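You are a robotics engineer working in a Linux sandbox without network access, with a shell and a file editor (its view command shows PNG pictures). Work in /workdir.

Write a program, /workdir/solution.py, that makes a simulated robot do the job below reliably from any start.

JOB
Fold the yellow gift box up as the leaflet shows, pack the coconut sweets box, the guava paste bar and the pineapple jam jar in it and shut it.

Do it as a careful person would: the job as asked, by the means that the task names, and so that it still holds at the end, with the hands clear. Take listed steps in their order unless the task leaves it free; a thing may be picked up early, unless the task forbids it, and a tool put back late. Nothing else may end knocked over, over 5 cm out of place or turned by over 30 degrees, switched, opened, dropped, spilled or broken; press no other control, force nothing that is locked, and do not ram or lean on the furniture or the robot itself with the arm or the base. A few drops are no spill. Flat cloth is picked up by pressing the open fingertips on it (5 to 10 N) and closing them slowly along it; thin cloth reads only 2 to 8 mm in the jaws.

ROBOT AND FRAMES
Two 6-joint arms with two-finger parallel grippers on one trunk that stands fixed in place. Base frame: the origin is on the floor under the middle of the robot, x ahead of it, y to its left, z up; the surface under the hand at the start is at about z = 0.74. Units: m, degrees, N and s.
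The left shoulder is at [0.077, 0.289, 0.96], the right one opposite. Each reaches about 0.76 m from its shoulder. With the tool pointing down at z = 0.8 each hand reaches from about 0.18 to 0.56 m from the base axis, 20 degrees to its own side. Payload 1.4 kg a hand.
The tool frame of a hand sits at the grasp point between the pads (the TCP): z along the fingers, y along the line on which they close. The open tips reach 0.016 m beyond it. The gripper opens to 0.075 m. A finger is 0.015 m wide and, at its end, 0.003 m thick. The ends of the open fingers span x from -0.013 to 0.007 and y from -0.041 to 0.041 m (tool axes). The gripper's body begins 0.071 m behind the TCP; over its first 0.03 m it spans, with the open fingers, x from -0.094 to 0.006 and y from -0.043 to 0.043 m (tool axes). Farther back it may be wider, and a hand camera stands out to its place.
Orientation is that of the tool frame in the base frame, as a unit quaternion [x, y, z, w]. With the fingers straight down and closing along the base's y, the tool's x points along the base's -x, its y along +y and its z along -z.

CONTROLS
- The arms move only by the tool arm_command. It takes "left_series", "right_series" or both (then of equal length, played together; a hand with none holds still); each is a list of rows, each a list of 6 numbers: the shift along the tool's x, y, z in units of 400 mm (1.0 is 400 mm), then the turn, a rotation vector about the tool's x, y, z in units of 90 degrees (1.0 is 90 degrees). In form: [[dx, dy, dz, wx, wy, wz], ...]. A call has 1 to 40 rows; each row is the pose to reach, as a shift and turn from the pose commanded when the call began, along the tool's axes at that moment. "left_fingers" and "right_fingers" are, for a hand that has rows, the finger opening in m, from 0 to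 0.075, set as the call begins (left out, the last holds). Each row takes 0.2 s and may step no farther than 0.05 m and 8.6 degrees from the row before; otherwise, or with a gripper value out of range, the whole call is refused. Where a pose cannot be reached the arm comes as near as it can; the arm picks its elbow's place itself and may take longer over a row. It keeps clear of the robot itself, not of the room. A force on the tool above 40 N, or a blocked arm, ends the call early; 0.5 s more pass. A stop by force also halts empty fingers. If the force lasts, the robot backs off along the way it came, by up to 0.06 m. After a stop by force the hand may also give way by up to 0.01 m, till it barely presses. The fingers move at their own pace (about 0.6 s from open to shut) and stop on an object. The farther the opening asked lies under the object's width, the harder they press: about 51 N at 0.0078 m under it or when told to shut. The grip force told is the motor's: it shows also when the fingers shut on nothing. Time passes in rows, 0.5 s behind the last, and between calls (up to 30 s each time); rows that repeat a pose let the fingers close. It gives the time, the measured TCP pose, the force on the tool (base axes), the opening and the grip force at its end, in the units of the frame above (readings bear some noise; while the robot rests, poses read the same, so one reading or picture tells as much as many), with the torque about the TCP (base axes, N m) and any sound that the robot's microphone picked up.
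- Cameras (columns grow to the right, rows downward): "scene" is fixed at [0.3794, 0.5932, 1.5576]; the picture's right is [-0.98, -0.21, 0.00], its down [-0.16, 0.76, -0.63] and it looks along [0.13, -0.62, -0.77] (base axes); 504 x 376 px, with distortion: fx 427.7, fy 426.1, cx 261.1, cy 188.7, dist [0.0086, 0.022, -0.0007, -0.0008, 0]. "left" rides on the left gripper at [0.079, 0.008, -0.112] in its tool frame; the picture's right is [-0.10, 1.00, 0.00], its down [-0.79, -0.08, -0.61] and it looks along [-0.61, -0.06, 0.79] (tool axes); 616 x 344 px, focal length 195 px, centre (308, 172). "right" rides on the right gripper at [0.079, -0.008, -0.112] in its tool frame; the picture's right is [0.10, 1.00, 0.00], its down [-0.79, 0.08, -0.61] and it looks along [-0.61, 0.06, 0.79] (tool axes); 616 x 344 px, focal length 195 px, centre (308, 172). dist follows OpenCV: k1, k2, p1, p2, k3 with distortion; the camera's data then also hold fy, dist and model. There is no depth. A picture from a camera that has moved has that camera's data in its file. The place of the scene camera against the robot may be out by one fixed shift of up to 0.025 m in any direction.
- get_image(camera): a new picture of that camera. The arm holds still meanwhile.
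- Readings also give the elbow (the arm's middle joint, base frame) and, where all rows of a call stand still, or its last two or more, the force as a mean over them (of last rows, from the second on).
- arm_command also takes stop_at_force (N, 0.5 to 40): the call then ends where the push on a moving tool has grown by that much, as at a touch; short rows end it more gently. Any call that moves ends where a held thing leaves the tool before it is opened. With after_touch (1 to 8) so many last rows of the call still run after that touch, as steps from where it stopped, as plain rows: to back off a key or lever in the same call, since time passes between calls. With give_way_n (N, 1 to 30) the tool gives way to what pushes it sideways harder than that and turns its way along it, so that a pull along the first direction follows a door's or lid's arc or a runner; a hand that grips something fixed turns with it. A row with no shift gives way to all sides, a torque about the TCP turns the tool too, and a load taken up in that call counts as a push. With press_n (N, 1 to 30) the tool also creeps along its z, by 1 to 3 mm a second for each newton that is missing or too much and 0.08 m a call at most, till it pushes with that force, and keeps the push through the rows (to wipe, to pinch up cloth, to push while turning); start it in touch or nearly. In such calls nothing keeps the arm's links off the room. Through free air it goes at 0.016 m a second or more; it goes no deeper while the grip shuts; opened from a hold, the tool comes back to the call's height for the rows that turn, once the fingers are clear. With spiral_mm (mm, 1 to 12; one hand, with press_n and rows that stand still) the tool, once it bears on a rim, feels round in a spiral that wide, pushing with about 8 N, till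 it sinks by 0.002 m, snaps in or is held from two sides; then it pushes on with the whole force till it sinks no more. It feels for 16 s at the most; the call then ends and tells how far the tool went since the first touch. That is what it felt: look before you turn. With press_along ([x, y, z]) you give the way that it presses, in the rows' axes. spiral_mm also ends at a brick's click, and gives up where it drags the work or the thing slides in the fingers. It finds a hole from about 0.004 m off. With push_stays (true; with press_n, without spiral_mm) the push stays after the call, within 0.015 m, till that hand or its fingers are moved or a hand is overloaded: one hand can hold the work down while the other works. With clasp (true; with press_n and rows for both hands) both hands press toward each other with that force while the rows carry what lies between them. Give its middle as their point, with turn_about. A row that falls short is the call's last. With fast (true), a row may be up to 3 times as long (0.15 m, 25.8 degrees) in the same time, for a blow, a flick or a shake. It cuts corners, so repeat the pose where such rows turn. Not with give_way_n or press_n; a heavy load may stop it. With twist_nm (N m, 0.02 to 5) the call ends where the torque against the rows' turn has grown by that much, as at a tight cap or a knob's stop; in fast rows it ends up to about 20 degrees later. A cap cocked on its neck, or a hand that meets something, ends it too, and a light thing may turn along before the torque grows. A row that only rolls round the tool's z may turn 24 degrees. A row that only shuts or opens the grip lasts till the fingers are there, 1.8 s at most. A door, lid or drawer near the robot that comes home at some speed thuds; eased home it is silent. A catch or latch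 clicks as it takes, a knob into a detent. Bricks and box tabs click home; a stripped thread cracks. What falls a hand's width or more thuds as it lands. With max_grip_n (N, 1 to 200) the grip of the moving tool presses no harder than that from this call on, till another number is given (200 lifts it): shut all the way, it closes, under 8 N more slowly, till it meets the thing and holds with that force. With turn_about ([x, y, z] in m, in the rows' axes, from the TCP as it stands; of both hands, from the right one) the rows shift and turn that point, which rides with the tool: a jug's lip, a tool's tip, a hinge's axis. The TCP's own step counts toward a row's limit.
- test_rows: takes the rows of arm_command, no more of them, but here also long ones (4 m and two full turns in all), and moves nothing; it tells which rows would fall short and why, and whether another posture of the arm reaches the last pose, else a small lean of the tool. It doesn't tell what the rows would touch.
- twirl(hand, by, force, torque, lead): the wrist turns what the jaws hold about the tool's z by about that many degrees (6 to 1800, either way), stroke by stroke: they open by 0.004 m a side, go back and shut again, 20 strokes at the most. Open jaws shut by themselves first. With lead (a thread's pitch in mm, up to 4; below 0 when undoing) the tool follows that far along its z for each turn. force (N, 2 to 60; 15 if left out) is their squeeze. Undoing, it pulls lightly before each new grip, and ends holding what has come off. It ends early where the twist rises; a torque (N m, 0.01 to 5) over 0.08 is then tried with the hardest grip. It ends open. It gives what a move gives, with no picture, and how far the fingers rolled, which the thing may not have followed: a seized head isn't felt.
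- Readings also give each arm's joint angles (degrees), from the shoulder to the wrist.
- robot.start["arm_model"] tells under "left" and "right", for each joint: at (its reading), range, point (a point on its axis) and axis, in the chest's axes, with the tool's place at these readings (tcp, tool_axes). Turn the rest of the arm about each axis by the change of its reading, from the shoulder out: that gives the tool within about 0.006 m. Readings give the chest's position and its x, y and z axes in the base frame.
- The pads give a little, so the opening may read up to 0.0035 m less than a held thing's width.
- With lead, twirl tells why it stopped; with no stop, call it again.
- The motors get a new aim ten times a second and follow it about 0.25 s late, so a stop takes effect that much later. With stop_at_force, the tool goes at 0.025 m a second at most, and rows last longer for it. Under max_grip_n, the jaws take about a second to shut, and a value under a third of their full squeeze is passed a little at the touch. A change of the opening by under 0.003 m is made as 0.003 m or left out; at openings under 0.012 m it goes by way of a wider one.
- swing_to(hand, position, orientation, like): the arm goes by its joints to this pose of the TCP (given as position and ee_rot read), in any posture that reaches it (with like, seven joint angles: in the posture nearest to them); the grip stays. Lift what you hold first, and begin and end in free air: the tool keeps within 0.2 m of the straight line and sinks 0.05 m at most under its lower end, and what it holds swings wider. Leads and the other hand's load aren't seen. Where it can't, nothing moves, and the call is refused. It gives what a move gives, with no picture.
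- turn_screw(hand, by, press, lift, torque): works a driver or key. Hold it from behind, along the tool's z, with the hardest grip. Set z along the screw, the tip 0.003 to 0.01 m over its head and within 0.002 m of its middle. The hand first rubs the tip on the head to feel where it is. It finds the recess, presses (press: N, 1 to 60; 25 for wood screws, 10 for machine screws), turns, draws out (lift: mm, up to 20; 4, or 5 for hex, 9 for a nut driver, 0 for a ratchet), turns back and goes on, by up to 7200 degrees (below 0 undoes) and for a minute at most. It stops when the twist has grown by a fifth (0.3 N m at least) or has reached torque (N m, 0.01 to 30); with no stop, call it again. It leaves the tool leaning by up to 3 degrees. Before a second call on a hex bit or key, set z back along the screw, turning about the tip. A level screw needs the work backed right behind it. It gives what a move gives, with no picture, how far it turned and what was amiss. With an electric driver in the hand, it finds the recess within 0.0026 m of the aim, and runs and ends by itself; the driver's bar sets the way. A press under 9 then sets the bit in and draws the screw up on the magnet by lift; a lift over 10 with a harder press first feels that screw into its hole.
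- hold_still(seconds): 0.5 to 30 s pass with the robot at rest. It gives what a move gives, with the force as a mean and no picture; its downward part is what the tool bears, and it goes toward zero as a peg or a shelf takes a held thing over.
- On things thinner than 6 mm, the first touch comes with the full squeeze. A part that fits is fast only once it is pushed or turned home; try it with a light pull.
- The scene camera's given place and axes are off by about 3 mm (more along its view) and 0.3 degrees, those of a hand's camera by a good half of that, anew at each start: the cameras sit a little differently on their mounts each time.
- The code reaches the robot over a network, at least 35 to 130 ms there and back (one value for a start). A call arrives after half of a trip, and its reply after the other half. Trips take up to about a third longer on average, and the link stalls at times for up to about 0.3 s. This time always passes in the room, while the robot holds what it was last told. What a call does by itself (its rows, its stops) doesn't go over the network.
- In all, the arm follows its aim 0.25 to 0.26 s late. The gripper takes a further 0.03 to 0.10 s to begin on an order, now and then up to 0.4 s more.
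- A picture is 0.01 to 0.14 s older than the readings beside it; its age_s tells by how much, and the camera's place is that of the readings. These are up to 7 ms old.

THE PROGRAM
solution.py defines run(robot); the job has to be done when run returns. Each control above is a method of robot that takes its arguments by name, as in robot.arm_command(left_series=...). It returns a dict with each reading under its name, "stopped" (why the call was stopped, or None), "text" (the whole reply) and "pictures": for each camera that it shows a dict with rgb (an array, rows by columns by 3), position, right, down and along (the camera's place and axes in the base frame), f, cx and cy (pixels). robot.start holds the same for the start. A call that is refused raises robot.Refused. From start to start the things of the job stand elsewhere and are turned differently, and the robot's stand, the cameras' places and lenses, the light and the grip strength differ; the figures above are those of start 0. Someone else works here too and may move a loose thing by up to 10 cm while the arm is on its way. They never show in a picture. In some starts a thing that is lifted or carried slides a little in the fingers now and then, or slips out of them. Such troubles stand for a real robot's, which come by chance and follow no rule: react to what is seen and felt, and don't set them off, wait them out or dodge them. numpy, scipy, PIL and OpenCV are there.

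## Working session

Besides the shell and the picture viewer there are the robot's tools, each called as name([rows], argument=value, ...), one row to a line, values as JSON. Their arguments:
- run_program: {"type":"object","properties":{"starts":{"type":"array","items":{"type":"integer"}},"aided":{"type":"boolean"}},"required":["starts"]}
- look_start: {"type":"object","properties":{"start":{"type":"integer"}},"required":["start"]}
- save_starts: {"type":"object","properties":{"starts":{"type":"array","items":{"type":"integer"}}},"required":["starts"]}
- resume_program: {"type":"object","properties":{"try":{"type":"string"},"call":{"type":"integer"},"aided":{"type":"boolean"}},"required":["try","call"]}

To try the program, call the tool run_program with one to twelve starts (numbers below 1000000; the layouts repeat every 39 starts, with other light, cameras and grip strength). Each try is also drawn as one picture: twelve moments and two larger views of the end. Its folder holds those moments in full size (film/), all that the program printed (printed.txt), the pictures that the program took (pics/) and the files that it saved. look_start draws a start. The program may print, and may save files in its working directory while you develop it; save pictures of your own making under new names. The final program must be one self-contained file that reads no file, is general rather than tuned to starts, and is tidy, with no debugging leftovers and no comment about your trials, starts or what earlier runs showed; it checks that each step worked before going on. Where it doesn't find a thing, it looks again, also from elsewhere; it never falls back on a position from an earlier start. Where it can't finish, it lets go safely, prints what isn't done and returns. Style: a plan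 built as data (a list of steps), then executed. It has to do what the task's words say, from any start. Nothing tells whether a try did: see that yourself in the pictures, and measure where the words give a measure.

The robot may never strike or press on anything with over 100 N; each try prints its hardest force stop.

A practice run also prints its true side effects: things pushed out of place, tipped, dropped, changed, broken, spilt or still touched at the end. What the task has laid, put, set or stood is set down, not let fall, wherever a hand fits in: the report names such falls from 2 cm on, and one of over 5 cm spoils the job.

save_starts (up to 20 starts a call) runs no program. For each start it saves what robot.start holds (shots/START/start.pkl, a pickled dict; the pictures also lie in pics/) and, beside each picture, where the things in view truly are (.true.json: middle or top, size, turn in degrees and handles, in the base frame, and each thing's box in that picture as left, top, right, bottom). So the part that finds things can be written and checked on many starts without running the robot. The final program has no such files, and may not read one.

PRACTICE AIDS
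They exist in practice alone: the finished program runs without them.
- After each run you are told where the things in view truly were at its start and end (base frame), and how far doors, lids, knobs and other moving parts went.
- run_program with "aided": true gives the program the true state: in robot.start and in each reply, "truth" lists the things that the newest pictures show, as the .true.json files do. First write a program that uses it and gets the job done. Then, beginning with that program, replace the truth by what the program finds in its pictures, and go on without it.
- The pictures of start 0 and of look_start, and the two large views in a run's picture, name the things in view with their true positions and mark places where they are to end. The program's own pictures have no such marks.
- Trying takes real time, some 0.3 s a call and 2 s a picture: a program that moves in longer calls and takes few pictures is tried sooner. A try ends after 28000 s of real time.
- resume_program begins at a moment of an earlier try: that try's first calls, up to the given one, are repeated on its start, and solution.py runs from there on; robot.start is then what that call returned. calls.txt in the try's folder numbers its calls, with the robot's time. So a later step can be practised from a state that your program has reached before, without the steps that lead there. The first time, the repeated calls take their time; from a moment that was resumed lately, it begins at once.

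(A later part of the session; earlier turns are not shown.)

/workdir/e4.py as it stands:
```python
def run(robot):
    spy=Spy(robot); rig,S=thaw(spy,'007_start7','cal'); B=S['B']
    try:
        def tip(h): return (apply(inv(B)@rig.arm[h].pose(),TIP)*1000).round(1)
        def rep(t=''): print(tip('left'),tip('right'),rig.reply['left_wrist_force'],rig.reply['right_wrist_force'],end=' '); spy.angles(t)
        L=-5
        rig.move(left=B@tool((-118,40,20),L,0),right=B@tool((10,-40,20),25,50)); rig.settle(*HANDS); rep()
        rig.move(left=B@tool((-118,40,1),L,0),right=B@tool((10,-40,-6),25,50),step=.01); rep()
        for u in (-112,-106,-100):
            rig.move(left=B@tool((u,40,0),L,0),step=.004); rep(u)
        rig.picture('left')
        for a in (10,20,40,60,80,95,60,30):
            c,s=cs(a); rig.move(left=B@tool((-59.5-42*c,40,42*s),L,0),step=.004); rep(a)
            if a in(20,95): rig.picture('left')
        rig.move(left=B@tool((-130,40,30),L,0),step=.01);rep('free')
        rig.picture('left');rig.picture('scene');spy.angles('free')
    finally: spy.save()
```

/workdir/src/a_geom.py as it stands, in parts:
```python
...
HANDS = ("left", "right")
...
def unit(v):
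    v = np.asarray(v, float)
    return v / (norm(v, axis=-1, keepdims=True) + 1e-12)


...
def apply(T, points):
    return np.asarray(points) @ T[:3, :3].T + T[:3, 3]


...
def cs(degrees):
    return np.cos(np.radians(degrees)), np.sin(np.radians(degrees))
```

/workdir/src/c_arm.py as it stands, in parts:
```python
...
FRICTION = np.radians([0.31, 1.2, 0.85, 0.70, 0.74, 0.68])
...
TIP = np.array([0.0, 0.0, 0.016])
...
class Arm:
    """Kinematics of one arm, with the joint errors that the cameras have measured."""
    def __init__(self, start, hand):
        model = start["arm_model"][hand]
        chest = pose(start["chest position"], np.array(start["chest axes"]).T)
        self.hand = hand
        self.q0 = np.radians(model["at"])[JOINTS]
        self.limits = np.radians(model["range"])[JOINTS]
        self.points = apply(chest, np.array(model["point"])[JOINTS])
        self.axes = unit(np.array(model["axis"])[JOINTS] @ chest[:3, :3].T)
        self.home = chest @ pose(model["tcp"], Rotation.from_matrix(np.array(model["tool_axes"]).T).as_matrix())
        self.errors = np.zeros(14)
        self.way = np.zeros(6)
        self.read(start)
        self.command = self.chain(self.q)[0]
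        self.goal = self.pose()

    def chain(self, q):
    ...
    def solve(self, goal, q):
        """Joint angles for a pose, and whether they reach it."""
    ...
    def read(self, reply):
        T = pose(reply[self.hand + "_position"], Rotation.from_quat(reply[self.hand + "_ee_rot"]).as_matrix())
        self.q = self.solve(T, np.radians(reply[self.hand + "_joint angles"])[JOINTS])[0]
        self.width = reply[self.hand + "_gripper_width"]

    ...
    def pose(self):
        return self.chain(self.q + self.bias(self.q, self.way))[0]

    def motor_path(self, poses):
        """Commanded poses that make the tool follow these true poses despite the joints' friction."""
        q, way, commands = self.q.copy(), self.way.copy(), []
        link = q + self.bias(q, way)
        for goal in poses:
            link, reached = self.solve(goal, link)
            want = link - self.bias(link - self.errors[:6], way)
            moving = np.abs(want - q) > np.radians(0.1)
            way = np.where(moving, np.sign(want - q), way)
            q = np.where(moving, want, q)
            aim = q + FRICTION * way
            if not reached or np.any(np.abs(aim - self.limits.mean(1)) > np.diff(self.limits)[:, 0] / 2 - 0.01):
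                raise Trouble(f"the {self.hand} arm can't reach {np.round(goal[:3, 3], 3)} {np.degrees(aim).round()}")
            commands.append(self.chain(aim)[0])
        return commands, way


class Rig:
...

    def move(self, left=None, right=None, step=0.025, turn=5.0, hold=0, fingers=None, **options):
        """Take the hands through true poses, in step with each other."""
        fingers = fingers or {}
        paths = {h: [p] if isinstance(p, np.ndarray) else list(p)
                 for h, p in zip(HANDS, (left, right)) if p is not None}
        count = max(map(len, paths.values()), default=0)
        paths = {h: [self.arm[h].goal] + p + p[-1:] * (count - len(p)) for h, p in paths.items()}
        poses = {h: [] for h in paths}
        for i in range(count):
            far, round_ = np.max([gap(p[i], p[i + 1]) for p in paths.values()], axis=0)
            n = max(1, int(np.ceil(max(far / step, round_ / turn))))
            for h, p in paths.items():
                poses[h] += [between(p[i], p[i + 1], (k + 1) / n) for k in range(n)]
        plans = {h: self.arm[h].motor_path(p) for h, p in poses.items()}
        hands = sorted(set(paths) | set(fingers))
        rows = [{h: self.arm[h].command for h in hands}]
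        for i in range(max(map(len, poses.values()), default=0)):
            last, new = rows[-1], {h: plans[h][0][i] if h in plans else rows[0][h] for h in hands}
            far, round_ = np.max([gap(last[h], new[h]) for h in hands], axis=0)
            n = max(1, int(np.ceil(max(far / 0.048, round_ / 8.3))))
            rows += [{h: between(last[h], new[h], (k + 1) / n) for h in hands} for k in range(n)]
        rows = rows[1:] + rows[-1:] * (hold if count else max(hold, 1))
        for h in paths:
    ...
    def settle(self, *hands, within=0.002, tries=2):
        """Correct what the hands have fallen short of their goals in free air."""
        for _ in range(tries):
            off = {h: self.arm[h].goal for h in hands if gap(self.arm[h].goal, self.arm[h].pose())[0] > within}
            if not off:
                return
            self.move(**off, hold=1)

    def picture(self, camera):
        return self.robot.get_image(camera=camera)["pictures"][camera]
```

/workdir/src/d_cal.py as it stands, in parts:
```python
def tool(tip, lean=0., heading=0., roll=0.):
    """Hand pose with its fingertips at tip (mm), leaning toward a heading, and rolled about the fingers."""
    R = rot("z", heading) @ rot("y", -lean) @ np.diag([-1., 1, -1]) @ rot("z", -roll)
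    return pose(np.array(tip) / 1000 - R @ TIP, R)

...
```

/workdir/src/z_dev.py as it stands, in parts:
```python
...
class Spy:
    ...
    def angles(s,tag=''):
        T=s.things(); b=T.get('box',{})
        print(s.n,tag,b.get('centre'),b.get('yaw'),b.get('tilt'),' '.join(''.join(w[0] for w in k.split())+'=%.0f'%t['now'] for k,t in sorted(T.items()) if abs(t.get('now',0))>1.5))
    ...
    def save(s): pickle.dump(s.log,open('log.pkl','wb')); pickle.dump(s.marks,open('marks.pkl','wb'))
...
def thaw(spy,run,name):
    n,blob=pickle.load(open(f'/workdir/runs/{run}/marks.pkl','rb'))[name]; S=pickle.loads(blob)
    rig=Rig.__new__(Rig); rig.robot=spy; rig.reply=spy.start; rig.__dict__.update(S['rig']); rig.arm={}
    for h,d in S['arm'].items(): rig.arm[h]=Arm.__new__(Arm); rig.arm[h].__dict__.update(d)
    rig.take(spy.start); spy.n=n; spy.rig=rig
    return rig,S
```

View /workdir/v/m1.png

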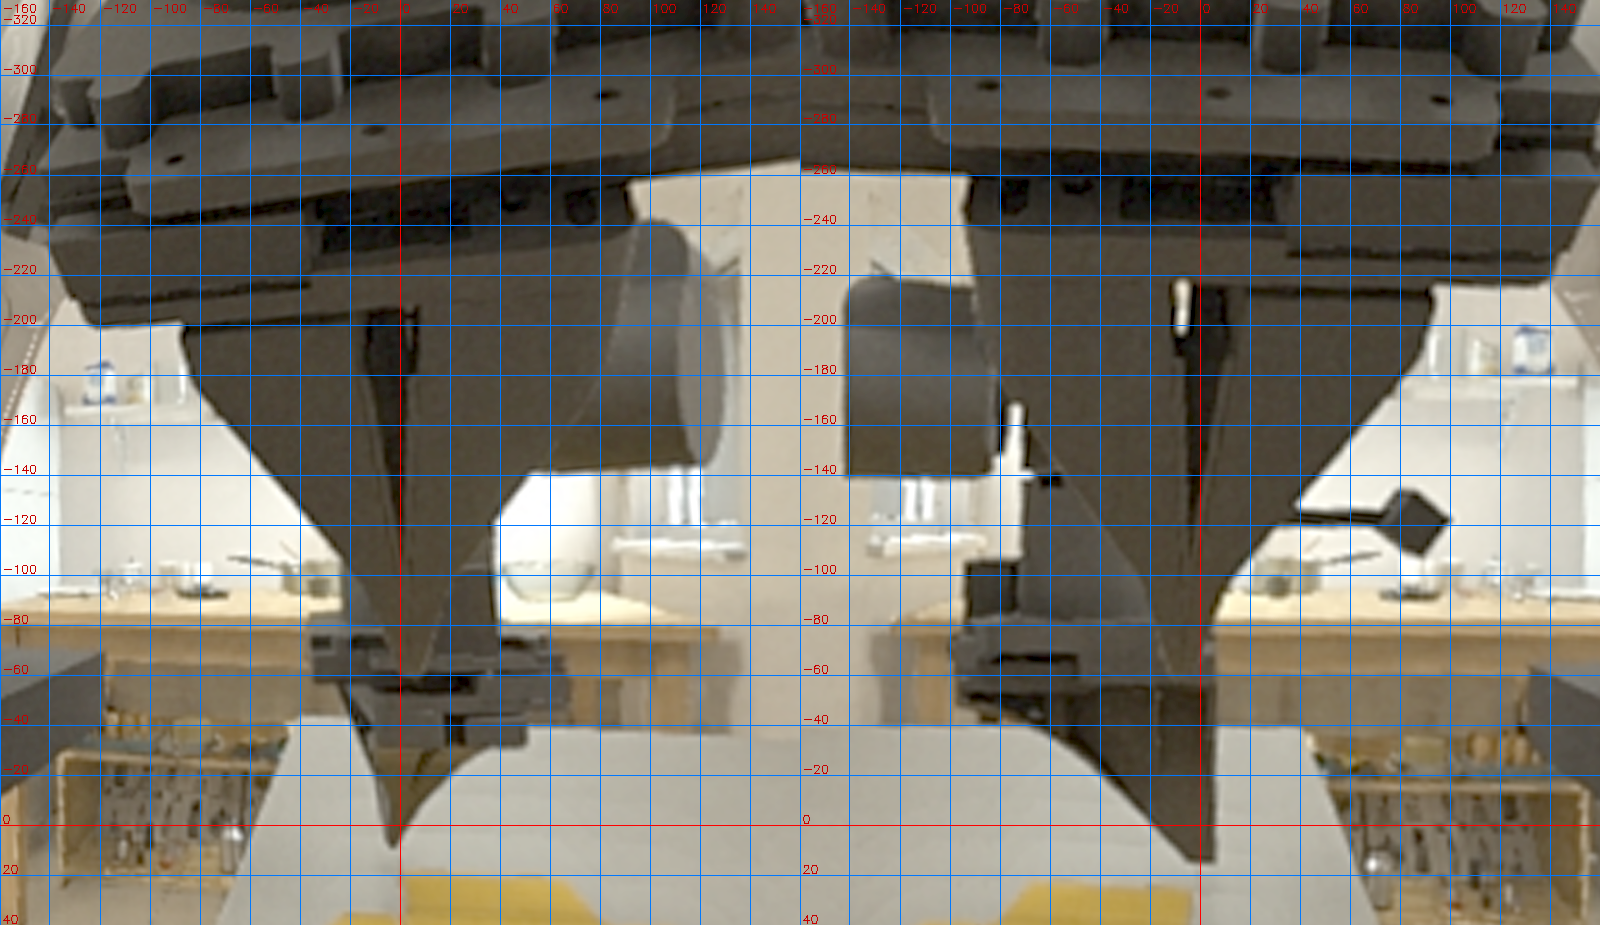

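```bash
cd /workdir
sed -i 's/B@tool((10,-40,20),25,50)/B@tool((0,-60,20),40,60)/; s/B@tool((10,-40,-6),25,50)/B@tool((0,-60,-4),40,60)/; s/,40,20),L/,50,20),L/; s/,40,1),L/,50,1),L/; s/(u,40,0)/(u,50,0)/; s/42\*c,40,/42*c,50,/; s/L=-5/L=0/' e4.py; ./mk e4.py
```

```text
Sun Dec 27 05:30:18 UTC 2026
```

resume_program(try="007_start7", call=13, aided=true)

```text
start 7: the program ran to its end; ended at 45 s after 21 calls; force stops 0; side effects: sweets box is still touched; picture: runs/010_start7/film.png
truly, at the start (base frame, m): yellow gift box middle [0.481, 0.098, 0.741], turned -84.0 degrees; coconut sweets box middle [0.59, -0.188, 0.765], turned -86.0 degrees; yellow gift box inside top [0.485, 0.099, 0.743], turned -84.0 degrees; guava paste bar middle [0.505, -0.188, 0.762], turned -86.0 degrees; pineapple jam jar middle [0.423, -0.189, 0.769], turned -89.0 degrees; yellow gift box front wall middle [0.399, 0.09, 0.741], turned to 0.0 degrees (shut 90.0, open 0.0); yellow gift box left front ear middle [0.389, 0.209, 0.741], turned to -0.0 degrees (shut 90.0, open 0.0); yellow gift box right front ear middle [0.412, -0.029, 0.741], turned to -0.0 degrees (shut 90.0, open 0.0); yellow gift box left outer wall middle [0.469, 0.222, 0.741], turned to -0.0 degrees (shut 90.0, open 0.0); yellow gift box left wall top middle [0.466, 0.25, 0.741], turned to 0.0 degrees (shut 90.0, open 0.0); sweets board middle [0.505, -0.188, 0.745], turned -89.0 degrees; yellow gift box left inner wall middle [0.463, 0.278, 0.741], turned to 0.0 degrees (shut 90.0, open 0.0); yellow gift box right inner wall middle [0.498, -0.082, 0.741], turned to 0.0 degrees (shut 90.0, open 0.0); yellow gift box right outer wall middle [0.493, -0.025, 0.741], turned to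 -0.0 degrees (shut 90.0, open 0.0); yellow gift box right wall top middle [0.496, -0.054, 0.741], turned to 0.0 degrees (shut 90.0, open 0.0); yellow gift box back wall middle [0.563, 0.106, 0.741], turned to -0.0 degrees (shut 90.0, open 0.0)
truly, at the end (base frame, m): yellow gift box middle [0.488, 0.104, 0.741], turned -86.0 degrees; coconut sweets box middle [0.59, -0.188, 0.765], turned -86.0 degrees; yellow gift box inside top [0.492, 0.104, 0.743], turned -86.0 degrees; guava paste bar middle [0.505, -0.188, 0.762], turned -86.0 degrees; pineapple jam jar middle [0.423, -0.189, 0.769], turned -89.0 degrees; yellow gift box right outer wall middle [0.497, -0.02, 0.741], turned to 0.0 degrees (shut 90.0, open 0.0); yellow gift box front wall middle [0.406, 0.098, 0.742], turned to 0.2 degrees (shut 90.0, open 0.0); yellow gift box right wall top middle [0.499, -0.049, 0.742], turned to -0.0 degrees (shut 90.0, open 0.0); yellow gift box right front ear middle [0.416, -0.021, 0.742], turned to 0.0 degrees (shut 90.0, open 0.0); yellow gift box right back ear middle [0.577, -0.009, 0.742], turned to 0.0 degrees (shut 90.0, open 0.0); yellow gift box left front ear middle [0.398, 0.217, 0.742], turned to 0.0 degrees (shut 90.0, open 0.0); yellow gift box right inner wall middle [0.501, -0.077, 0.742], turned to -0.0 degrees (shut 90.0, open 0.0); yellow gift box back wall middle [0.57, 0.11, 0.741], turned to 0.0 degrees (shut 90.0, open 0.0); yellow gift box left outer wall middle [0.478, 0.228, 0.741], turned to 0.0 degrees (shut 90.0, open 0.0); yellow gift box right lid wing middle [0.659, 0.011, 0.741], turned to 0.0 degrees (shut 90.0, open 0.0); yellow gift box lid middle [0.65, 0.116, 0.742], turned to -0.0 degrees (shut 90.0, open 0.0)
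truly, parts that move: yellow gift box front wall turns from 90 (shut) to 0 (open) degrees: 0 at the start, 0 to 0.2 on the way, 0.2 at the end; yellow gift box left front ear turns from 90 (shut) to 0 (open) degrees: -0 at the start, -0 to -0 on the way, 0 at the end; yellow gift box right front ear turns from 90 (shut) to 0 (open) degrees: -0 at the start, -0 to -0 on the way, 0 at the end; yellow gift box left outer wall turns from 90 (shut) to 0 (open) degrees: -0 at the start, -0 to -0 on the way, 0 at the end; yellow gift box left wall top turns from 90 (shut) to 0 (open) degrees: 0 at the start, 0 to 0 on the way, -0 at the end; yellow gift box left inner wall turns from 90 (shut) to 0 (open) degrees: 0 at the start, 0 to 0 on the way, -0 at the end; yellow gift box right inner wall turns from 90 (shut) to 0 (open) degrees: 0 at the start, 0 to 0 on the way, -0 at the end; yellow gift box right outer wall turns from 90 (shut) to 0 (open) degrees: -0 at the start, -0 to -0 on the way, 0 at the end
[-119.8   51.    19. ] [ -0.3 -60.3  21. ] [-2.0, 2.2, 0.8] [-1.8, -1.0, 0.2] 16  [0.481, 0.098, 0.741] -84.0 0 
[-121.4   52.3   -0.7] [  0.5 -57.1   7. ] [-0.2, 0.7, 0.7] [-2.1, -1.7, 6.5] 17  [0.483, 0.101, 0.741] -84.0 0 
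[-119.4   52.4   -0.8] [  1.2 -56.1   6.5] [-3.6, 1.0, 1.6] [-1.2, -2.3, 5.6] 18 -112 [0.484, 0.102, 0.741] -84.0 0 
[-111.5   53.2   -0.3] [  2.  -55.7   7. ] [-2.6, 0.1, 0.3] [-1.3, -1.2, 4.9] 19 -106 [0.485, 0.102, 0.741] -85.0 0 
[-108.9   54.1   -0.2] [  3.2 -55.    6.7] [-2.4, 1.1, 0.9] [-1.2, -2.0, 4.2] 20 -100 [0.486, 0.103, 0.741] -85.0 0 
[-105.9   54.1    4.3] [  3.9 -54.6   6.8] [-1.1, 0.3, -1.6] [-2.6, -2.1, 3.9] 22 10 [0.488, 0.104, 0.741] -86.0 0 
[-99.9  50.5  12.9] [  3.9 -54.6   6.8] [-0.3, -0.5, -1.2] [-1.3, -1.0, 5.3] 23 20 [0.488, 0.104, 0.741] -86.0 0 
[-93.5  51.2  24.9] [  3.9 -54.6   6.8] [0.0, 0.3, -0.4] [-1.7, -2.8, 5.4] 25 40 [0.488, 0.104, 0.741] -86.0 0 
[-81.8  50.9  35.1] [  3.9 -54.5   6.8] [-1.9, 1.2, 0.1] [-1.8, -2.8, 6.4] 26 60 [0.488, 0.104, 0.741] -86.0 0 
[-67.   51.4  40.8] [  4.  -54.5   6.8] [-2.5, 0.4, 0.6] [-1.7, -1.9, 5.5] 27 80 [0.488, 0.104, 0.741] -86.0 0 
[-57.3  51.7  41.5] [  4.  -54.4   6.8] [-2.2, -0.3, 0.3] [-1.3, -2.3, 5.2] 28 95 [0.488, 0.104, 0.741] -86.0 0 
[-81.7  52.5  33.7] [  4.  -54.4   6.8] [2.9, -1.2, -0.8] [-1.7, -1.8, 5.6] 30 60 [0.488, 0.104, 0.741] -86.0 0 
[-97.1  50.7  19. ] [  4.1 -54.3   6.8] [1.9, -1.2, -0.7] [-2.5, -2.3, 5.2] 31 30 [0.488, 0.104, 0.741] -86.0 0 
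[-131.2   41.7   28.3] [  4.1 -54.3   6.8] [1.4, -0.8, -0.2] [-1.6, -2.1, 5.9] 32 free [0.488, 0.104, 0.741] -86.0 0 
34 free [0.488, 0.104, 0.741] -86.0 0
```

```bash
cd /workdir; cat > lib.py <<'E'
import glob,sys,os,json
exec(''.join(open(f).read() for f in sorted(glob.glob('/workdir/src/*.py'))))
def start(s): return pickle.load(open(f'/workdir/shots/{s}/start.pkl','rb'))
def log(run): return pickle.load(open(glob.glob(f'/workdir/runs/{run}*/log.pkl')[0],'rb'))
E
cat > a7.py <<'E'
exec(open('lib.py').read())
rows=[]
for run,s in (('004',0),('007',7),('010',7)):
    A={h:Arm(start(s),h) for h in HANDS}
    L=log(run)
    for i,e in enumerate(L):
        r=e['r']
        if 'left_position' not in r or e.get('kind')=='pic' or run=='004': continue
        for h in HANDS:
            a=A[h]; a.read(r); qc=a.solve(e['arm'][h]['command'],a.q)[0]
            T,P,X=a.chain(a.q); J=np.vstack([np.cross(X,T[:3,3]-P).T,X.T])
            tau=J.T@np.r_[r[h+'_wrist_force'],r[h+'_ft_torque']]
            rows.append(np.r_[np.degrees(a.q-qc),tau])
R=np.array(rows)
for j in range(6):
    o=np.argsort(R[:,j]); k=np.linspace(0,len(o)-1,14).astype(int)
    print(j,' '.join('%.1f:%.2f'%(R[i,j],R[i,6+j]) for i in o[k]))
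E
python3 a7.py
```

```text
0 -0.5:0.15 -0.4:0.15 -0.3:-0.33 -0.3:0.30 -0.2:-0.02 -0.2:-0.23 -0.2:-0.62 0.1:0.20 0.1:-0.23 0.2:-0.13 0.3:-0.45 0.3:-0.10 0.4:0.12 1.2:0.83
1 -2.8:-2.56 -2.4:-3.19 -2.3:-2.40 -2.3:-2.52 -2.1:-2.71 -2.1:-2.02 -1.5:0.27 -1.3:0.57 -1.2:0.04 -1.0:0.27 1.1:0.28 1.2:0.18 1.4:-0.22 1.7:0.73
2 -1.6:-0.47 -1.5:-0.75 -1.3:-1.17 -1.0:-0.53 -1.0:0.02 -0.9:-0.20 -0.7:-0.42 -0.5:-0.64 0.8:0.53 1.1:0.93 1.2:0.12 1.3:0.34 1.4:0.97 1.7:0.82
3 -2.4:0.45 -1.3:0.36 -1.0:0.10 -0.9:0.42 -0.6:0.66 0.2:0.99 0.3:-0.05 0.5:-0.07 0.7:-0.40 0.8:-0.55 1.0:0.17 1.3:0.03 1.3:-0.16 5.4:1.28
4 -1.8:-0.06 -0.9:-0.11 -0.7:-0.20 -0.7:0.05 -0.5:-0.03 -0.5:-0.12 -0.4:-0.15 -0.1:-0.17 -0.1:-0.15 0.1:-0.15 0.5:0.08 0.6:-0.04 0.7:-0.06 1.0:0.01
5 -3.1:-0.05 -0.8:-0.06 -0.5:-0.07 -0.5:-0.04 0.3:0.02 0.4:0.08 0.4:0.07 0.5:-0.02 0.5:-0.00 0.6:0.12 0.6:0.07 0.6:-0.02 0.7:-0.00 1.1:0.07
```

```bash
cd /workdir; python3 - <<'E'
p='src/c_arm.py'; s=open(p).read()
s=s.replace("PLAY =","STIFFNESS = np.array([80.0, 80.0, 80.0, 11.0, 10.0, 10.0])\nPLAY =")
s=s.replace("        self.way = np.zeros(6)\n","        self.way = np.zeros(6)\n        self.push = np.zeros(3)\n")
s=s.replace("def motor_path(self, poses):","def motor_path(self, poses, pushes):")
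s=s.replace("for goal in poses:\n            link, reached","for goal, push in zip(poses, pushes):\n            link, reached")
s=s.replace("            aim = q + FRICTION * way\n","""            _, points, axes = self.chain(q)
            spring = np.sum(np.cross(apply(goal, TIP) - points, push) * axes, axis=1) / STIFFNESS
            aim = q + FRICTION * way + spring
""")
s=s.replace("hold=0, fingers=None, **options","hold=0, fingers=None, push=None, **options")
s=s.replace("        fingers = fingers or {}\n","        fingers, push = fingers or {}, push or {}\n")
s=s.replace("        plans = {h: self.arm[h].motor_path(p) for h, p in poses.items()}\n","""        plans = {}
        for h, p in poses.items():
            arm = self.arm[h]
            before, arm.push = arm.push, np.array(push.get(h, arm.push), float)
            plans[h] = arm.motor_path(p, np.linspace(before, arm.push, len(p) + 1)[1:])
""")
open(p,'w').write(s)
p='src/z_dev.py'; s=open(p).read()
s=s.replace("rig.arm[h].__dict__.update(d)","rig.arm[h].push=np.zeros(3); rig.arm[h].__dict__.update(d)")
open(p,'w').write(s)
E
cat >> src/d_cal.py <<'E'

def aim(at, z, x, point=(0, 0, 16)):
    """Hand pose with the fingers along z, the camera's side toward x, and a point of the hand (mm) at a place (mm)."""
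    z = unit(z); y = unit(np.cross(z, x)); R = np.stack([np.cross(y, z), y, z], 1)
    return pose((np.array(at) - R @ point) / 1000, R)
E
cat > e6.py <<'E'
def run(robot):
    spy=Spy(robot); rig,S=thaw(spy,'007_start7','cal'); B=S['B']
    try:
        w=30; pt=np.array([0,-w/2,16.])
        def tip(h,p=TIP*1000): return (apply(inv(B)@rig.arm[h].pose(),p/1000)*1000).round(1)
        def rep(t=''): print(tip('left',pt),tip('right'),rig.reply['left_wrist_force'],end=' '); spy.angles(t)
        c,s=cs(35); Z=(s,0,-c); X=(0,1,0)
        if aim((0,0,0),Z,X)[2,1]<0: pt[1]*=-1
        P=lambda u,z: B@aim((u,70,z),Z,X,pt)
        rig.move(left=P(-115,20),right=B@tool((0,-60,20),40,60),fingers={'left':w/1000}); rig.settle(*HANDS); rep()
        rig.move(right=B@tool((0,-60,6),40,60),step=.006); rep()
        rig.move(right=[rig.arm['right'].goal]*4,push={'right':(0,0,-12)}); rep()
        rig.move(left=P(-113,0.5),step=.006); rep()
        for u in (-108,-103,-98,-93):
            rig.move(left=P(u,0.5),step=.004); rep(u)
        rig.picture('left')
        for a in (10,20,40,60,80,95,60,30):
            c,s=cs(a); rig.move(left=P(-56.5-38*c,38*s),step=.005); rep(a)
            if a in(20,95): rig.picture('left')
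        rig.move(left=P(-140,30),step=.01);rep('free')
        rig.picture('scene');spy.angles('free')
    finally: spy.save()
E
./mk e6.py
```

```text
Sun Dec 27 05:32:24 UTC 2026
```

resume_program(try="007_start7", call=13, aided=true)

```text
start 7: the program ran to its end; ended at 48 s after 23 calls; force stops 0; side effects: sweets box is still touched; picture: runs/011_start7/film.png
truly, at the start (base frame, m): yellow gift box middle [0.481, 0.098, 0.741], turned -84.0 degrees; coconut sweets box middle [0.59, -0.188, 0.765], turned -86.0 degrees; yellow gift box inside top [0.485, 0.099, 0.743], turned -84.0 degrees; guava paste bar middle [0.505, -0.188, 0.762], turned -86.0 degrees; pineapple jam jar middle [0.423, -0.189, 0.769], turned -89.0 degrees; yellow gift box front wall middle [0.399, 0.09, 0.741], turned to 0.0 degrees (shut 90.0, open 0.0); yellow gift box left front ear middle [0.389, 0.209, 0.741], turned to -0.0 degrees (shut 90.0, open 0.0); yellow gift box right front ear middle [0.412, -0.029, 0.741], turned to -0.0 degrees (shut 90.0, open 0.0); yellow gift box left outer wall middle [0.469, 0.222, 0.741], turned to -0.0 degrees (shut 90.0, open 0.0); yellow gift box left wall top middle [0.466, 0.25, 0.741], turned to 0.0 degrees (shut 90.0, open 0.0); sweets board middle [0.505, -0.188, 0.745], turned -89.0 degrees; yellow gift box left inner wall middle [0.463, 0.278, 0.741], turned to 0.0 degrees (shut 90.0, open 0.0); yellow gift box right inner wall middle [0.498, -0.082, 0.741], turned to 0.0 degrees (shut 90.0, open 0.0); yellow gift box right outer wall middle [0.493, -0.025, 0.741], turned to -0.0 degrees (shut 90.0, open 0.0); yellow gift box right wall top middle [0.496, -0.054, 0.741], turned to 0.0 degrees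 (shut 90.0, open 0.0); yellow gift box back wall middle [0.563, 0.106, 0.741], turned to -0.0 degrees (shut 90.0, open 0.0)
truly, at the end (base frame, m): yellow gift box middle [0.489, 0.099, 0.741], turned -88.0 degrees; coconut sweets box middle [0.59, -0.188, 0.765], turned -86.0 degrees; yellow gift box inside top [0.493, 0.099, 0.743], turned -88.0 degrees; pineapple jam jar middle [0.423, -0.189, 0.769], turned -89.0 degrees; yellow gift box right outer wall middle [0.493, -0.025, 0.742], turned to 0.0 degrees (shut 90.0, open 0.0); yellow gift box right wall top middle [0.494, -0.054, 0.742], turned to -0.0 degrees (shut 90.0, open 0.0); yellow gift box right front ear middle [0.412, -0.023, 0.742], turned to 0.0 degrees (shut 90.0, open 0.0); yellow gift box left front ear middle [0.404, 0.216, 0.742], turned to 0.0 degrees (shut 90.0, open 0.0); yellow gift box right back ear middle [0.573, -0.018, 0.742], turned to 0.0 degrees (shut 90.0, open 0.0); yellow gift box front wall middle [0.407, 0.096, 0.742], turned to 0.1 degrees (shut 90.0, open 0.0); yellow gift box right inner wall middle [0.494, -0.082, 0.742], turned to -0.0 degrees (shut 90.0, open 0.0); yellow gift box back wall middle [0.571, 0.101, 0.742], turned to 0.0 degrees (shut 90.0, open 0.0); yellow gift box left outer wall middle [0.485, 0.223, 0.742], turned to 0.2 degrees (shut 90.0, open 0.0); yellow gift box right lid wing middle [0.656, -0.001, 0.742], turned to 0.0 degrees (shut 90.0, open 0.0); yellow gift box left wall top middle [0.484, 0.251, 0.742], turned to -0.0 degrees (shut 90.0, open 0.0); yellow gift box lid middle [0.651, 0.104, 0.742], turned to -0.0 degrees (shut 90.0, open 0.0)
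truly, parts that move: yellow gift box front wall turns from 90 (shut) to 0 (open) degrees: 0 at the start, 0 to 0.1 on the way, 0.1 at the end; yellow gift box left front ear turns from 90 (shut) to 0 (open) degrees: -0 at the start, -0 to -0 on the way, 0 at the end; yellow gift box right front ear turns from 90 (shut) to 0 (open) degrees: -0 at the start, -0 to -0 on the way, 0 at the end; yellow gift box left outer wall turns from 90 (shut) to 0 (open) degrees: -0 at the start, -0 to 0.2 on the way, 0.2 at the end; yellow gift box left wall top turns from 90 (shut) to 0 (open) degrees: 0 at the start, 0 to 0 on the way, -0 at the end; yellow gift box left inner wall turns from 90 (shut) to 0 (open) degrees: 0 at the start, 0 to 0 on the way, -0 at the end; yellow gift box right inner wall turns from 90 (shut) to 0 (open) degrees: 0 at the start, 0 to 0 on the way, -0 at the end; yellow gift box right outer wall turns from 90 (shut) to 0 (open) degrees: -0 at the start, -0 to -0 on the way, 0 at the end
[-114.9   68.8   20.3] [ -0.4 -59.3  20.4] [-0.8, 0.3, 0.6] 16  [0.481, 0.098, 0.741] -84.0 0 
[-114.7   68.6   20.3] [ -1.5 -59.7   7.1] [-1.1, 0.3, 0.3] 17  [0.481, 0.098, 0.741] -84.0 0 
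[-114.7   68.5   20.3] [ -3.1 -60.9   3.5] [-0.1, 1.1, 1.9] 18  [0.481, 0.098, 0.741] -84.0 0 
[-117.6   73.6    1. ] [ -3.1 -61.    3.3] [-4.6, -0.5, 8.2] 19  [0.481, 0.098, 0.741] -84.0 0 
[-115.8   73.4    1.3] [ -3.  -61.    3.3] [-8.3, 0.4, 9.5] 20 -108 [0.481, 0.098, 0.741] -84.0 0 
[-110.4   71.5    1.3] [ -3.  -60.9   3.3] [-7.6, -0.3, 9.3] 21 -103 [0.481, 0.098, 0.741] -84.0 0 
[-100.5   71.6    1.3] [ -1.6 -61.4   3.3] [-4.2, 0.4, 4.4] 22 -98 [0.486, 0.099, 0.741] -87.0 0 
[-96.   72.3   1. ] [ -0.6 -61.1   3.3] [-3.6, 0.9, 4.4] 23 -93 [0.489, 0.099, 0.741] -88.0 0 
[-93.8  69.5   6.6] [ -0.6 -61.1   3.3] [-1.0, 0.1, 0.2] 25 10 [0.489, 0.099, 0.741] -88.0 0 
[-92.3  69.5  13.7] [ -0.6 -61.1   3.3] [-0.8, 1.1, -1.1] 26 20 [0.489, 0.099, 0.741] -88.0 0 
[-84.6  70.3  25. ] [ -0.5 -61.1   3.3] [-0.3, -1.0, -1.0] 28 40 [0.489, 0.099, 0.741] -88.0 0 
[-75.6  69.9  33.7] [ -0.5 -61.1   3.3] [0.1, -1.2, -1.6] 29 60 [0.489, 0.099, 0.741] -88.0 0 
[-64.8  71.5  35. ] [ -0.5 -61.1   3.3] [-1.0, 0.3, 0.1] 30 80 [0.489, 0.099, 0.741] -88.0 0 
[-53.7  70.6  36.2] [ -0.5 -61.1   3.3] [-1.7, 0.7, 0.2] 31 95 [0.489, 0.099, 0.741] -88.0 0 
[-77.6  72.   30.6] [ -0.5 -61.1   3.3] [1.2, -0.3, -1.0] 33 60 [0.489, 0.099, 0.741] -88.0 0 
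[-92.1  71.9  16.1] [ -0.5 -61.1   3.3] [0.3, 0.4, 0.0] 34 30 [0.489, 0.099, 0.741] -88.0 0 
[-140.8   69.8   28.8] [ -0.5 -61.1   3.3] [0.3, -1.5, -1.0] 35 free [0.489, 0.099, 0.741] -88.0 0 
36 free [0.489, 0.099, 0.741] -88.0 0
```

```bash
cd /workdir; sed -i "s/B@tool((0,-60,20),40,60),fingers={'left':w\/1000}/B@tool((5,20,20),45,80),fingers={'left':w\/1000,'right':.07}/; s/B@tool((0,-60,6),40,60)/B@tool((5,20,5),45,80)/; s/(u,70,z)/(u,50,z)/" e6.py; ./mk e6.py
```

```text
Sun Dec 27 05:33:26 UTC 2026
```

resume_program(try="007_start7", call=13, aided=true)

```text
start 7: the program ran to its end; ended at 48 s after 23 calls; force stops 0; side effects: sweets box is still touched; picture: runs/012_start7/film.png
truly, at the start (base frame, m): yellow gift box middle [0.481, 0.098, 0.741], turned -84.0 degrees; coconut sweets box middle [0.59, -0.188, 0.765], turned -86.0 degrees; yellow gift box inside top [0.485, 0.099, 0.743], turned -84.0 degrees; guava paste bar middle [0.505, -0.188, 0.762], turned -86.0 degrees; pineapple jam jar middle [0.423, -0.189, 0.769], turned -89.0 degrees; yellow gift box front wall middle [0.399, 0.09, 0.741], turned to 0.0 degrees (shut 90.0, open 0.0); yellow gift box left front ear middle [0.389, 0.209, 0.741], turned to -0.0 degrees (shut 90.0, open 0.0); yellow gift box right front ear middle [0.412, -0.029, 0.741], turned to -0.0 degrees (shut 90.0, open 0.0); yellow gift box left outer wall middle [0.469, 0.222, 0.741], turned to -0.0 degrees (shut 90.0, open 0.0); yellow gift box left wall top middle [0.466, 0.25, 0.741], turned to 0.0 degrees (shut 90.0, open 0.0); sweets board middle [0.505, -0.188, 0.745], turned -89.0 degrees; yellow gift box left inner wall middle [0.463, 0.278, 0.741], turned to 0.0 degrees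 (shut 90.0, open 0.0); yellow gift box right inner wall middle [0.498, -0.082, 0.741], turned to 0.0 degrees (shut 90.0, open 0.0); yellow gift box right outer wall middle [0.493, -0.025, 0.741], turned to -0.0 degrees (shut 90.0, open 0.0); yellow gift box right wall top middle [0.496, -0.054, 0.741], turned to 0.0 degrees (shut 90.0, open 0.0); yellow gift box back wall middle [0.563, 0.106, 0.741], turned to -0.0 degrees (shut 90.0, open 0.0)
truly, at the end (base frame, m): yellow gift box middle [0.487, 0.099, 0.741], turned -86.0 degrees; yellow gift box inside top [0.491, 0.099, 0.743], turned -86.0 degrees; guava paste bar middle [0.505, -0.188, 0.762], turned -86.0 degrees; pineapple jam jar middle [0.423, -0.189, 0.769], turned -89.0 degrees; yellow gift box back wall middle [0.569, 0.105, 0.741], turned to 0.0 degrees (shut 90.0, open 0.0); yellow gift box front wall middle [0.405, 0.093, 0.742], turned to 0.1 degrees (shut 90.0, open 0.0); yellow gift box left front ear middle [0.398, 0.212, 0.742], turned to 0.0 degrees (shut 90.0, open 0.0); yellow gift box left outer wall middle [0.478, 0.222, 0.742], turned to 0.1 degrees (shut 90.0, open 0.0); yellow gift box right outer wall middle [0.496, -0.025, 0.742], turned to 0.3 degrees (shut 90.0, open 0.0); yellow gift box left back ear middle [0.559, 0.224, 0.742], turned to 0.1 degrees (shut 90.0, open 0.0); yellow gift box left wall top middle [0.476, 0.251, 0.742], turned to -0.0 degrees (shut 90.0, open 0.0); yellow gift box right back ear middle [0.576, -0.014, 0.742], turned to 0.0 degrees (shut 90.0, open 0.0); yellow gift box right front ear middle [0.415, -0.026, 0.742], turned to 0.0 degrees (shut 90.0, open 0.0); yellow gift box right wall top middle [0.498, -0.054, 0.742], turned to -0.0 degrees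 (shut 90.0, open 0.0); yellow gift box lid middle [0.649, 0.111, 0.742], turned to -0.0 degrees (shut 90.0, open 0.0); yellow gift box left inner wall middle [0.474, 0.279, 0.742], turned to -0.0 degrees (shut 90.0, open 0.0)
truly, parts that move: yellow gift box front wall turns from 90 (shut) to 0 (open) degrees: 0 at the start, 0 to 0.1 on the way, 0.1 at the end; yellow gift box left front ear turns from 90 (shut) to 0 (open) degrees: -0 at the start, -0 to -0 on the way, 0 at the end; yellow gift box right front ear turns from 90 (shut) to 0 (open) degrees: -0 at the start, -0 to -0 on the way, 0 at the end; yellow gift box left outer wall turns from 90 (shut) to 0 (open) degrees: -0 at the start, -0 to 0.1 on the way, 0.1 at the end; yellow gift box left wall top turns from 90 (shut) to 0 (open) degrees: 0 at the start, 0 to 0 on the way, -0 at the end; yellow gift box left inner wall turns from 90 (shut) to 0 (open) degrees: 0 at the start, 0 to 0 on the way, -0 at the end; yellow gift box right inner wall turns from 90 (shut) to 0 (open) degrees: 0 at the start, 0 to 0 on the way, 0 at the end; yellow gift box right outer wall turns from 90 (shut) to 0 (open) degrees: -0 at the start, -0 to 0.3 on the way, 0.3 at the end
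[-114.8   49.8   19.3] [ 5.2 21.1 21.2] [-1.1, 2.5, 1.2] 16  [0.481, 0.098, 0.741] -84.0 0 
[-114.8   49.7   19.4] [ 2.9 19.4  9.1] [-1.1, 1.9, 0.8] 17  [0.481, 0.098, 0.741] -85.0 0 
[-114.7   49.4   19.4] [ 1.6 18.   4.6] [-0.5, 1.4, 1.8] 18  [0.481, 0.098, 0.741] -85.0 0 
[-117.1   53.1    1. ] [ 1.6 17.9  4.4] [-3.0, -0.3, 5.3] 19  [0.481, 0.098, 0.741] -85.0 0 
[-114.6   52.4    1.5] [ 1.7 17.9  4.4] [-7.5, 0.7, 8.8] 20 -108 [0.481, 0.098, 0.741] -85.0 0 
[-108.    50.2    1.3] [ 1.7 17.9  4.4] [-5.1, -0.2, 5.9] 21 -103 [0.481, 0.098, 0.741] -85.0 0 
[-103.8   50.8    1.3] [ 4.3 17.   4.4] [-6.6, 0.4, 5.6] 22 -98 [0.484, 0.099, 0.741] -85.0 0 
[-100.5   51.5    1.2] [ 6.6 17.   4.6] [-6.6, -0.3, 6.6] 23 -93 [0.487, 0.099, 0.741] -86.0 0 
[-100.2   53.     3.2] [ 6.6 17.1  4.6] [-1.7, -1.3, -2.2] 25 10 [0.487, 0.099, 0.741] -86.0 0 
[-93.3  49.   12.6] [ 6.6 17.1  4.6] [-0.6, -0.2, -0.3] 26 20 [0.487, 0.099, 0.741] -86.0 0 
[-85.7  50.3  24.7] [ 6.6 17.1  4.6] [-0.3, -0.9, -1.1] 28 40 [0.487, 0.099, 0.741] -86.0 0 
[-75.7  49.8  32.6] [ 6.6 17.1  4.6] [0.1, 0.7, -1.5] 29 60 [0.487, 0.099, 0.741] -86.0 0 
[-65.5  50.8  34.8] [ 6.6 17.1  4.6] [-3.0, 0.2, 0.9] 30 80 [0.487, 0.099, 0.741] -86.0 0 
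[-65.7  52.7  33.5] [ 6.7 17.   4.5] [-7.5, 1.0, 3.2] 31 95 [0.487, 0.099, 0.741] -86.0 0 
[-77.3  51.7  30.9] [ 6.6 17.2  4.5] [0.9, -1.1, -1.1] 33 60 [0.487, 0.099, 0.741] -86.0 0 
[-92.6  52.6  15.4] [ 6.6 17.2  4.5] [0.5, 0.1, 0.8] 34 30 [0.487, 0.099, 0.741] -86.0 0 
[-139.7   49.3   29.4] [ 6.6 17.2  4.6] [1.4, -1.0, -0.5] 35 free [0.487, 0.099, 0.741] -86.0 0 
36 free [0.487, 0.099, 0.741] -86.0 0
```

```bash
cd /workdir && ls && ls runs && wc -l src/*.py && cat mk
```

```text
__pycache__
a1.py
a2.py
a3.py
a4.py
a5.py
a6.py
a7.py
blank.py
calib.pkl
dev.py
e1.py
e2.py
e3.py
e4.py
e5.py
e6.py
flat.py
kin.py
leaf.py
lib.py
mk
model.py
pics
runs
shots
solution.py
src
start0
v
003_start0
004_start0
005_start3
005_start7
006_start7
007_start7
008_start7
009_start7
010_start7
011_start7
012_start7
   65 src/a_geom.py
   68 src/b_model.py
  158 src/c_arm.py
   43 src/d_cal.py
   44 src/z_dev.py
  378 total
#!/bin/bash
cd /workdir; cat src/*.py "$@" > solution.py; python3 -m py_compile solution.py; date
```

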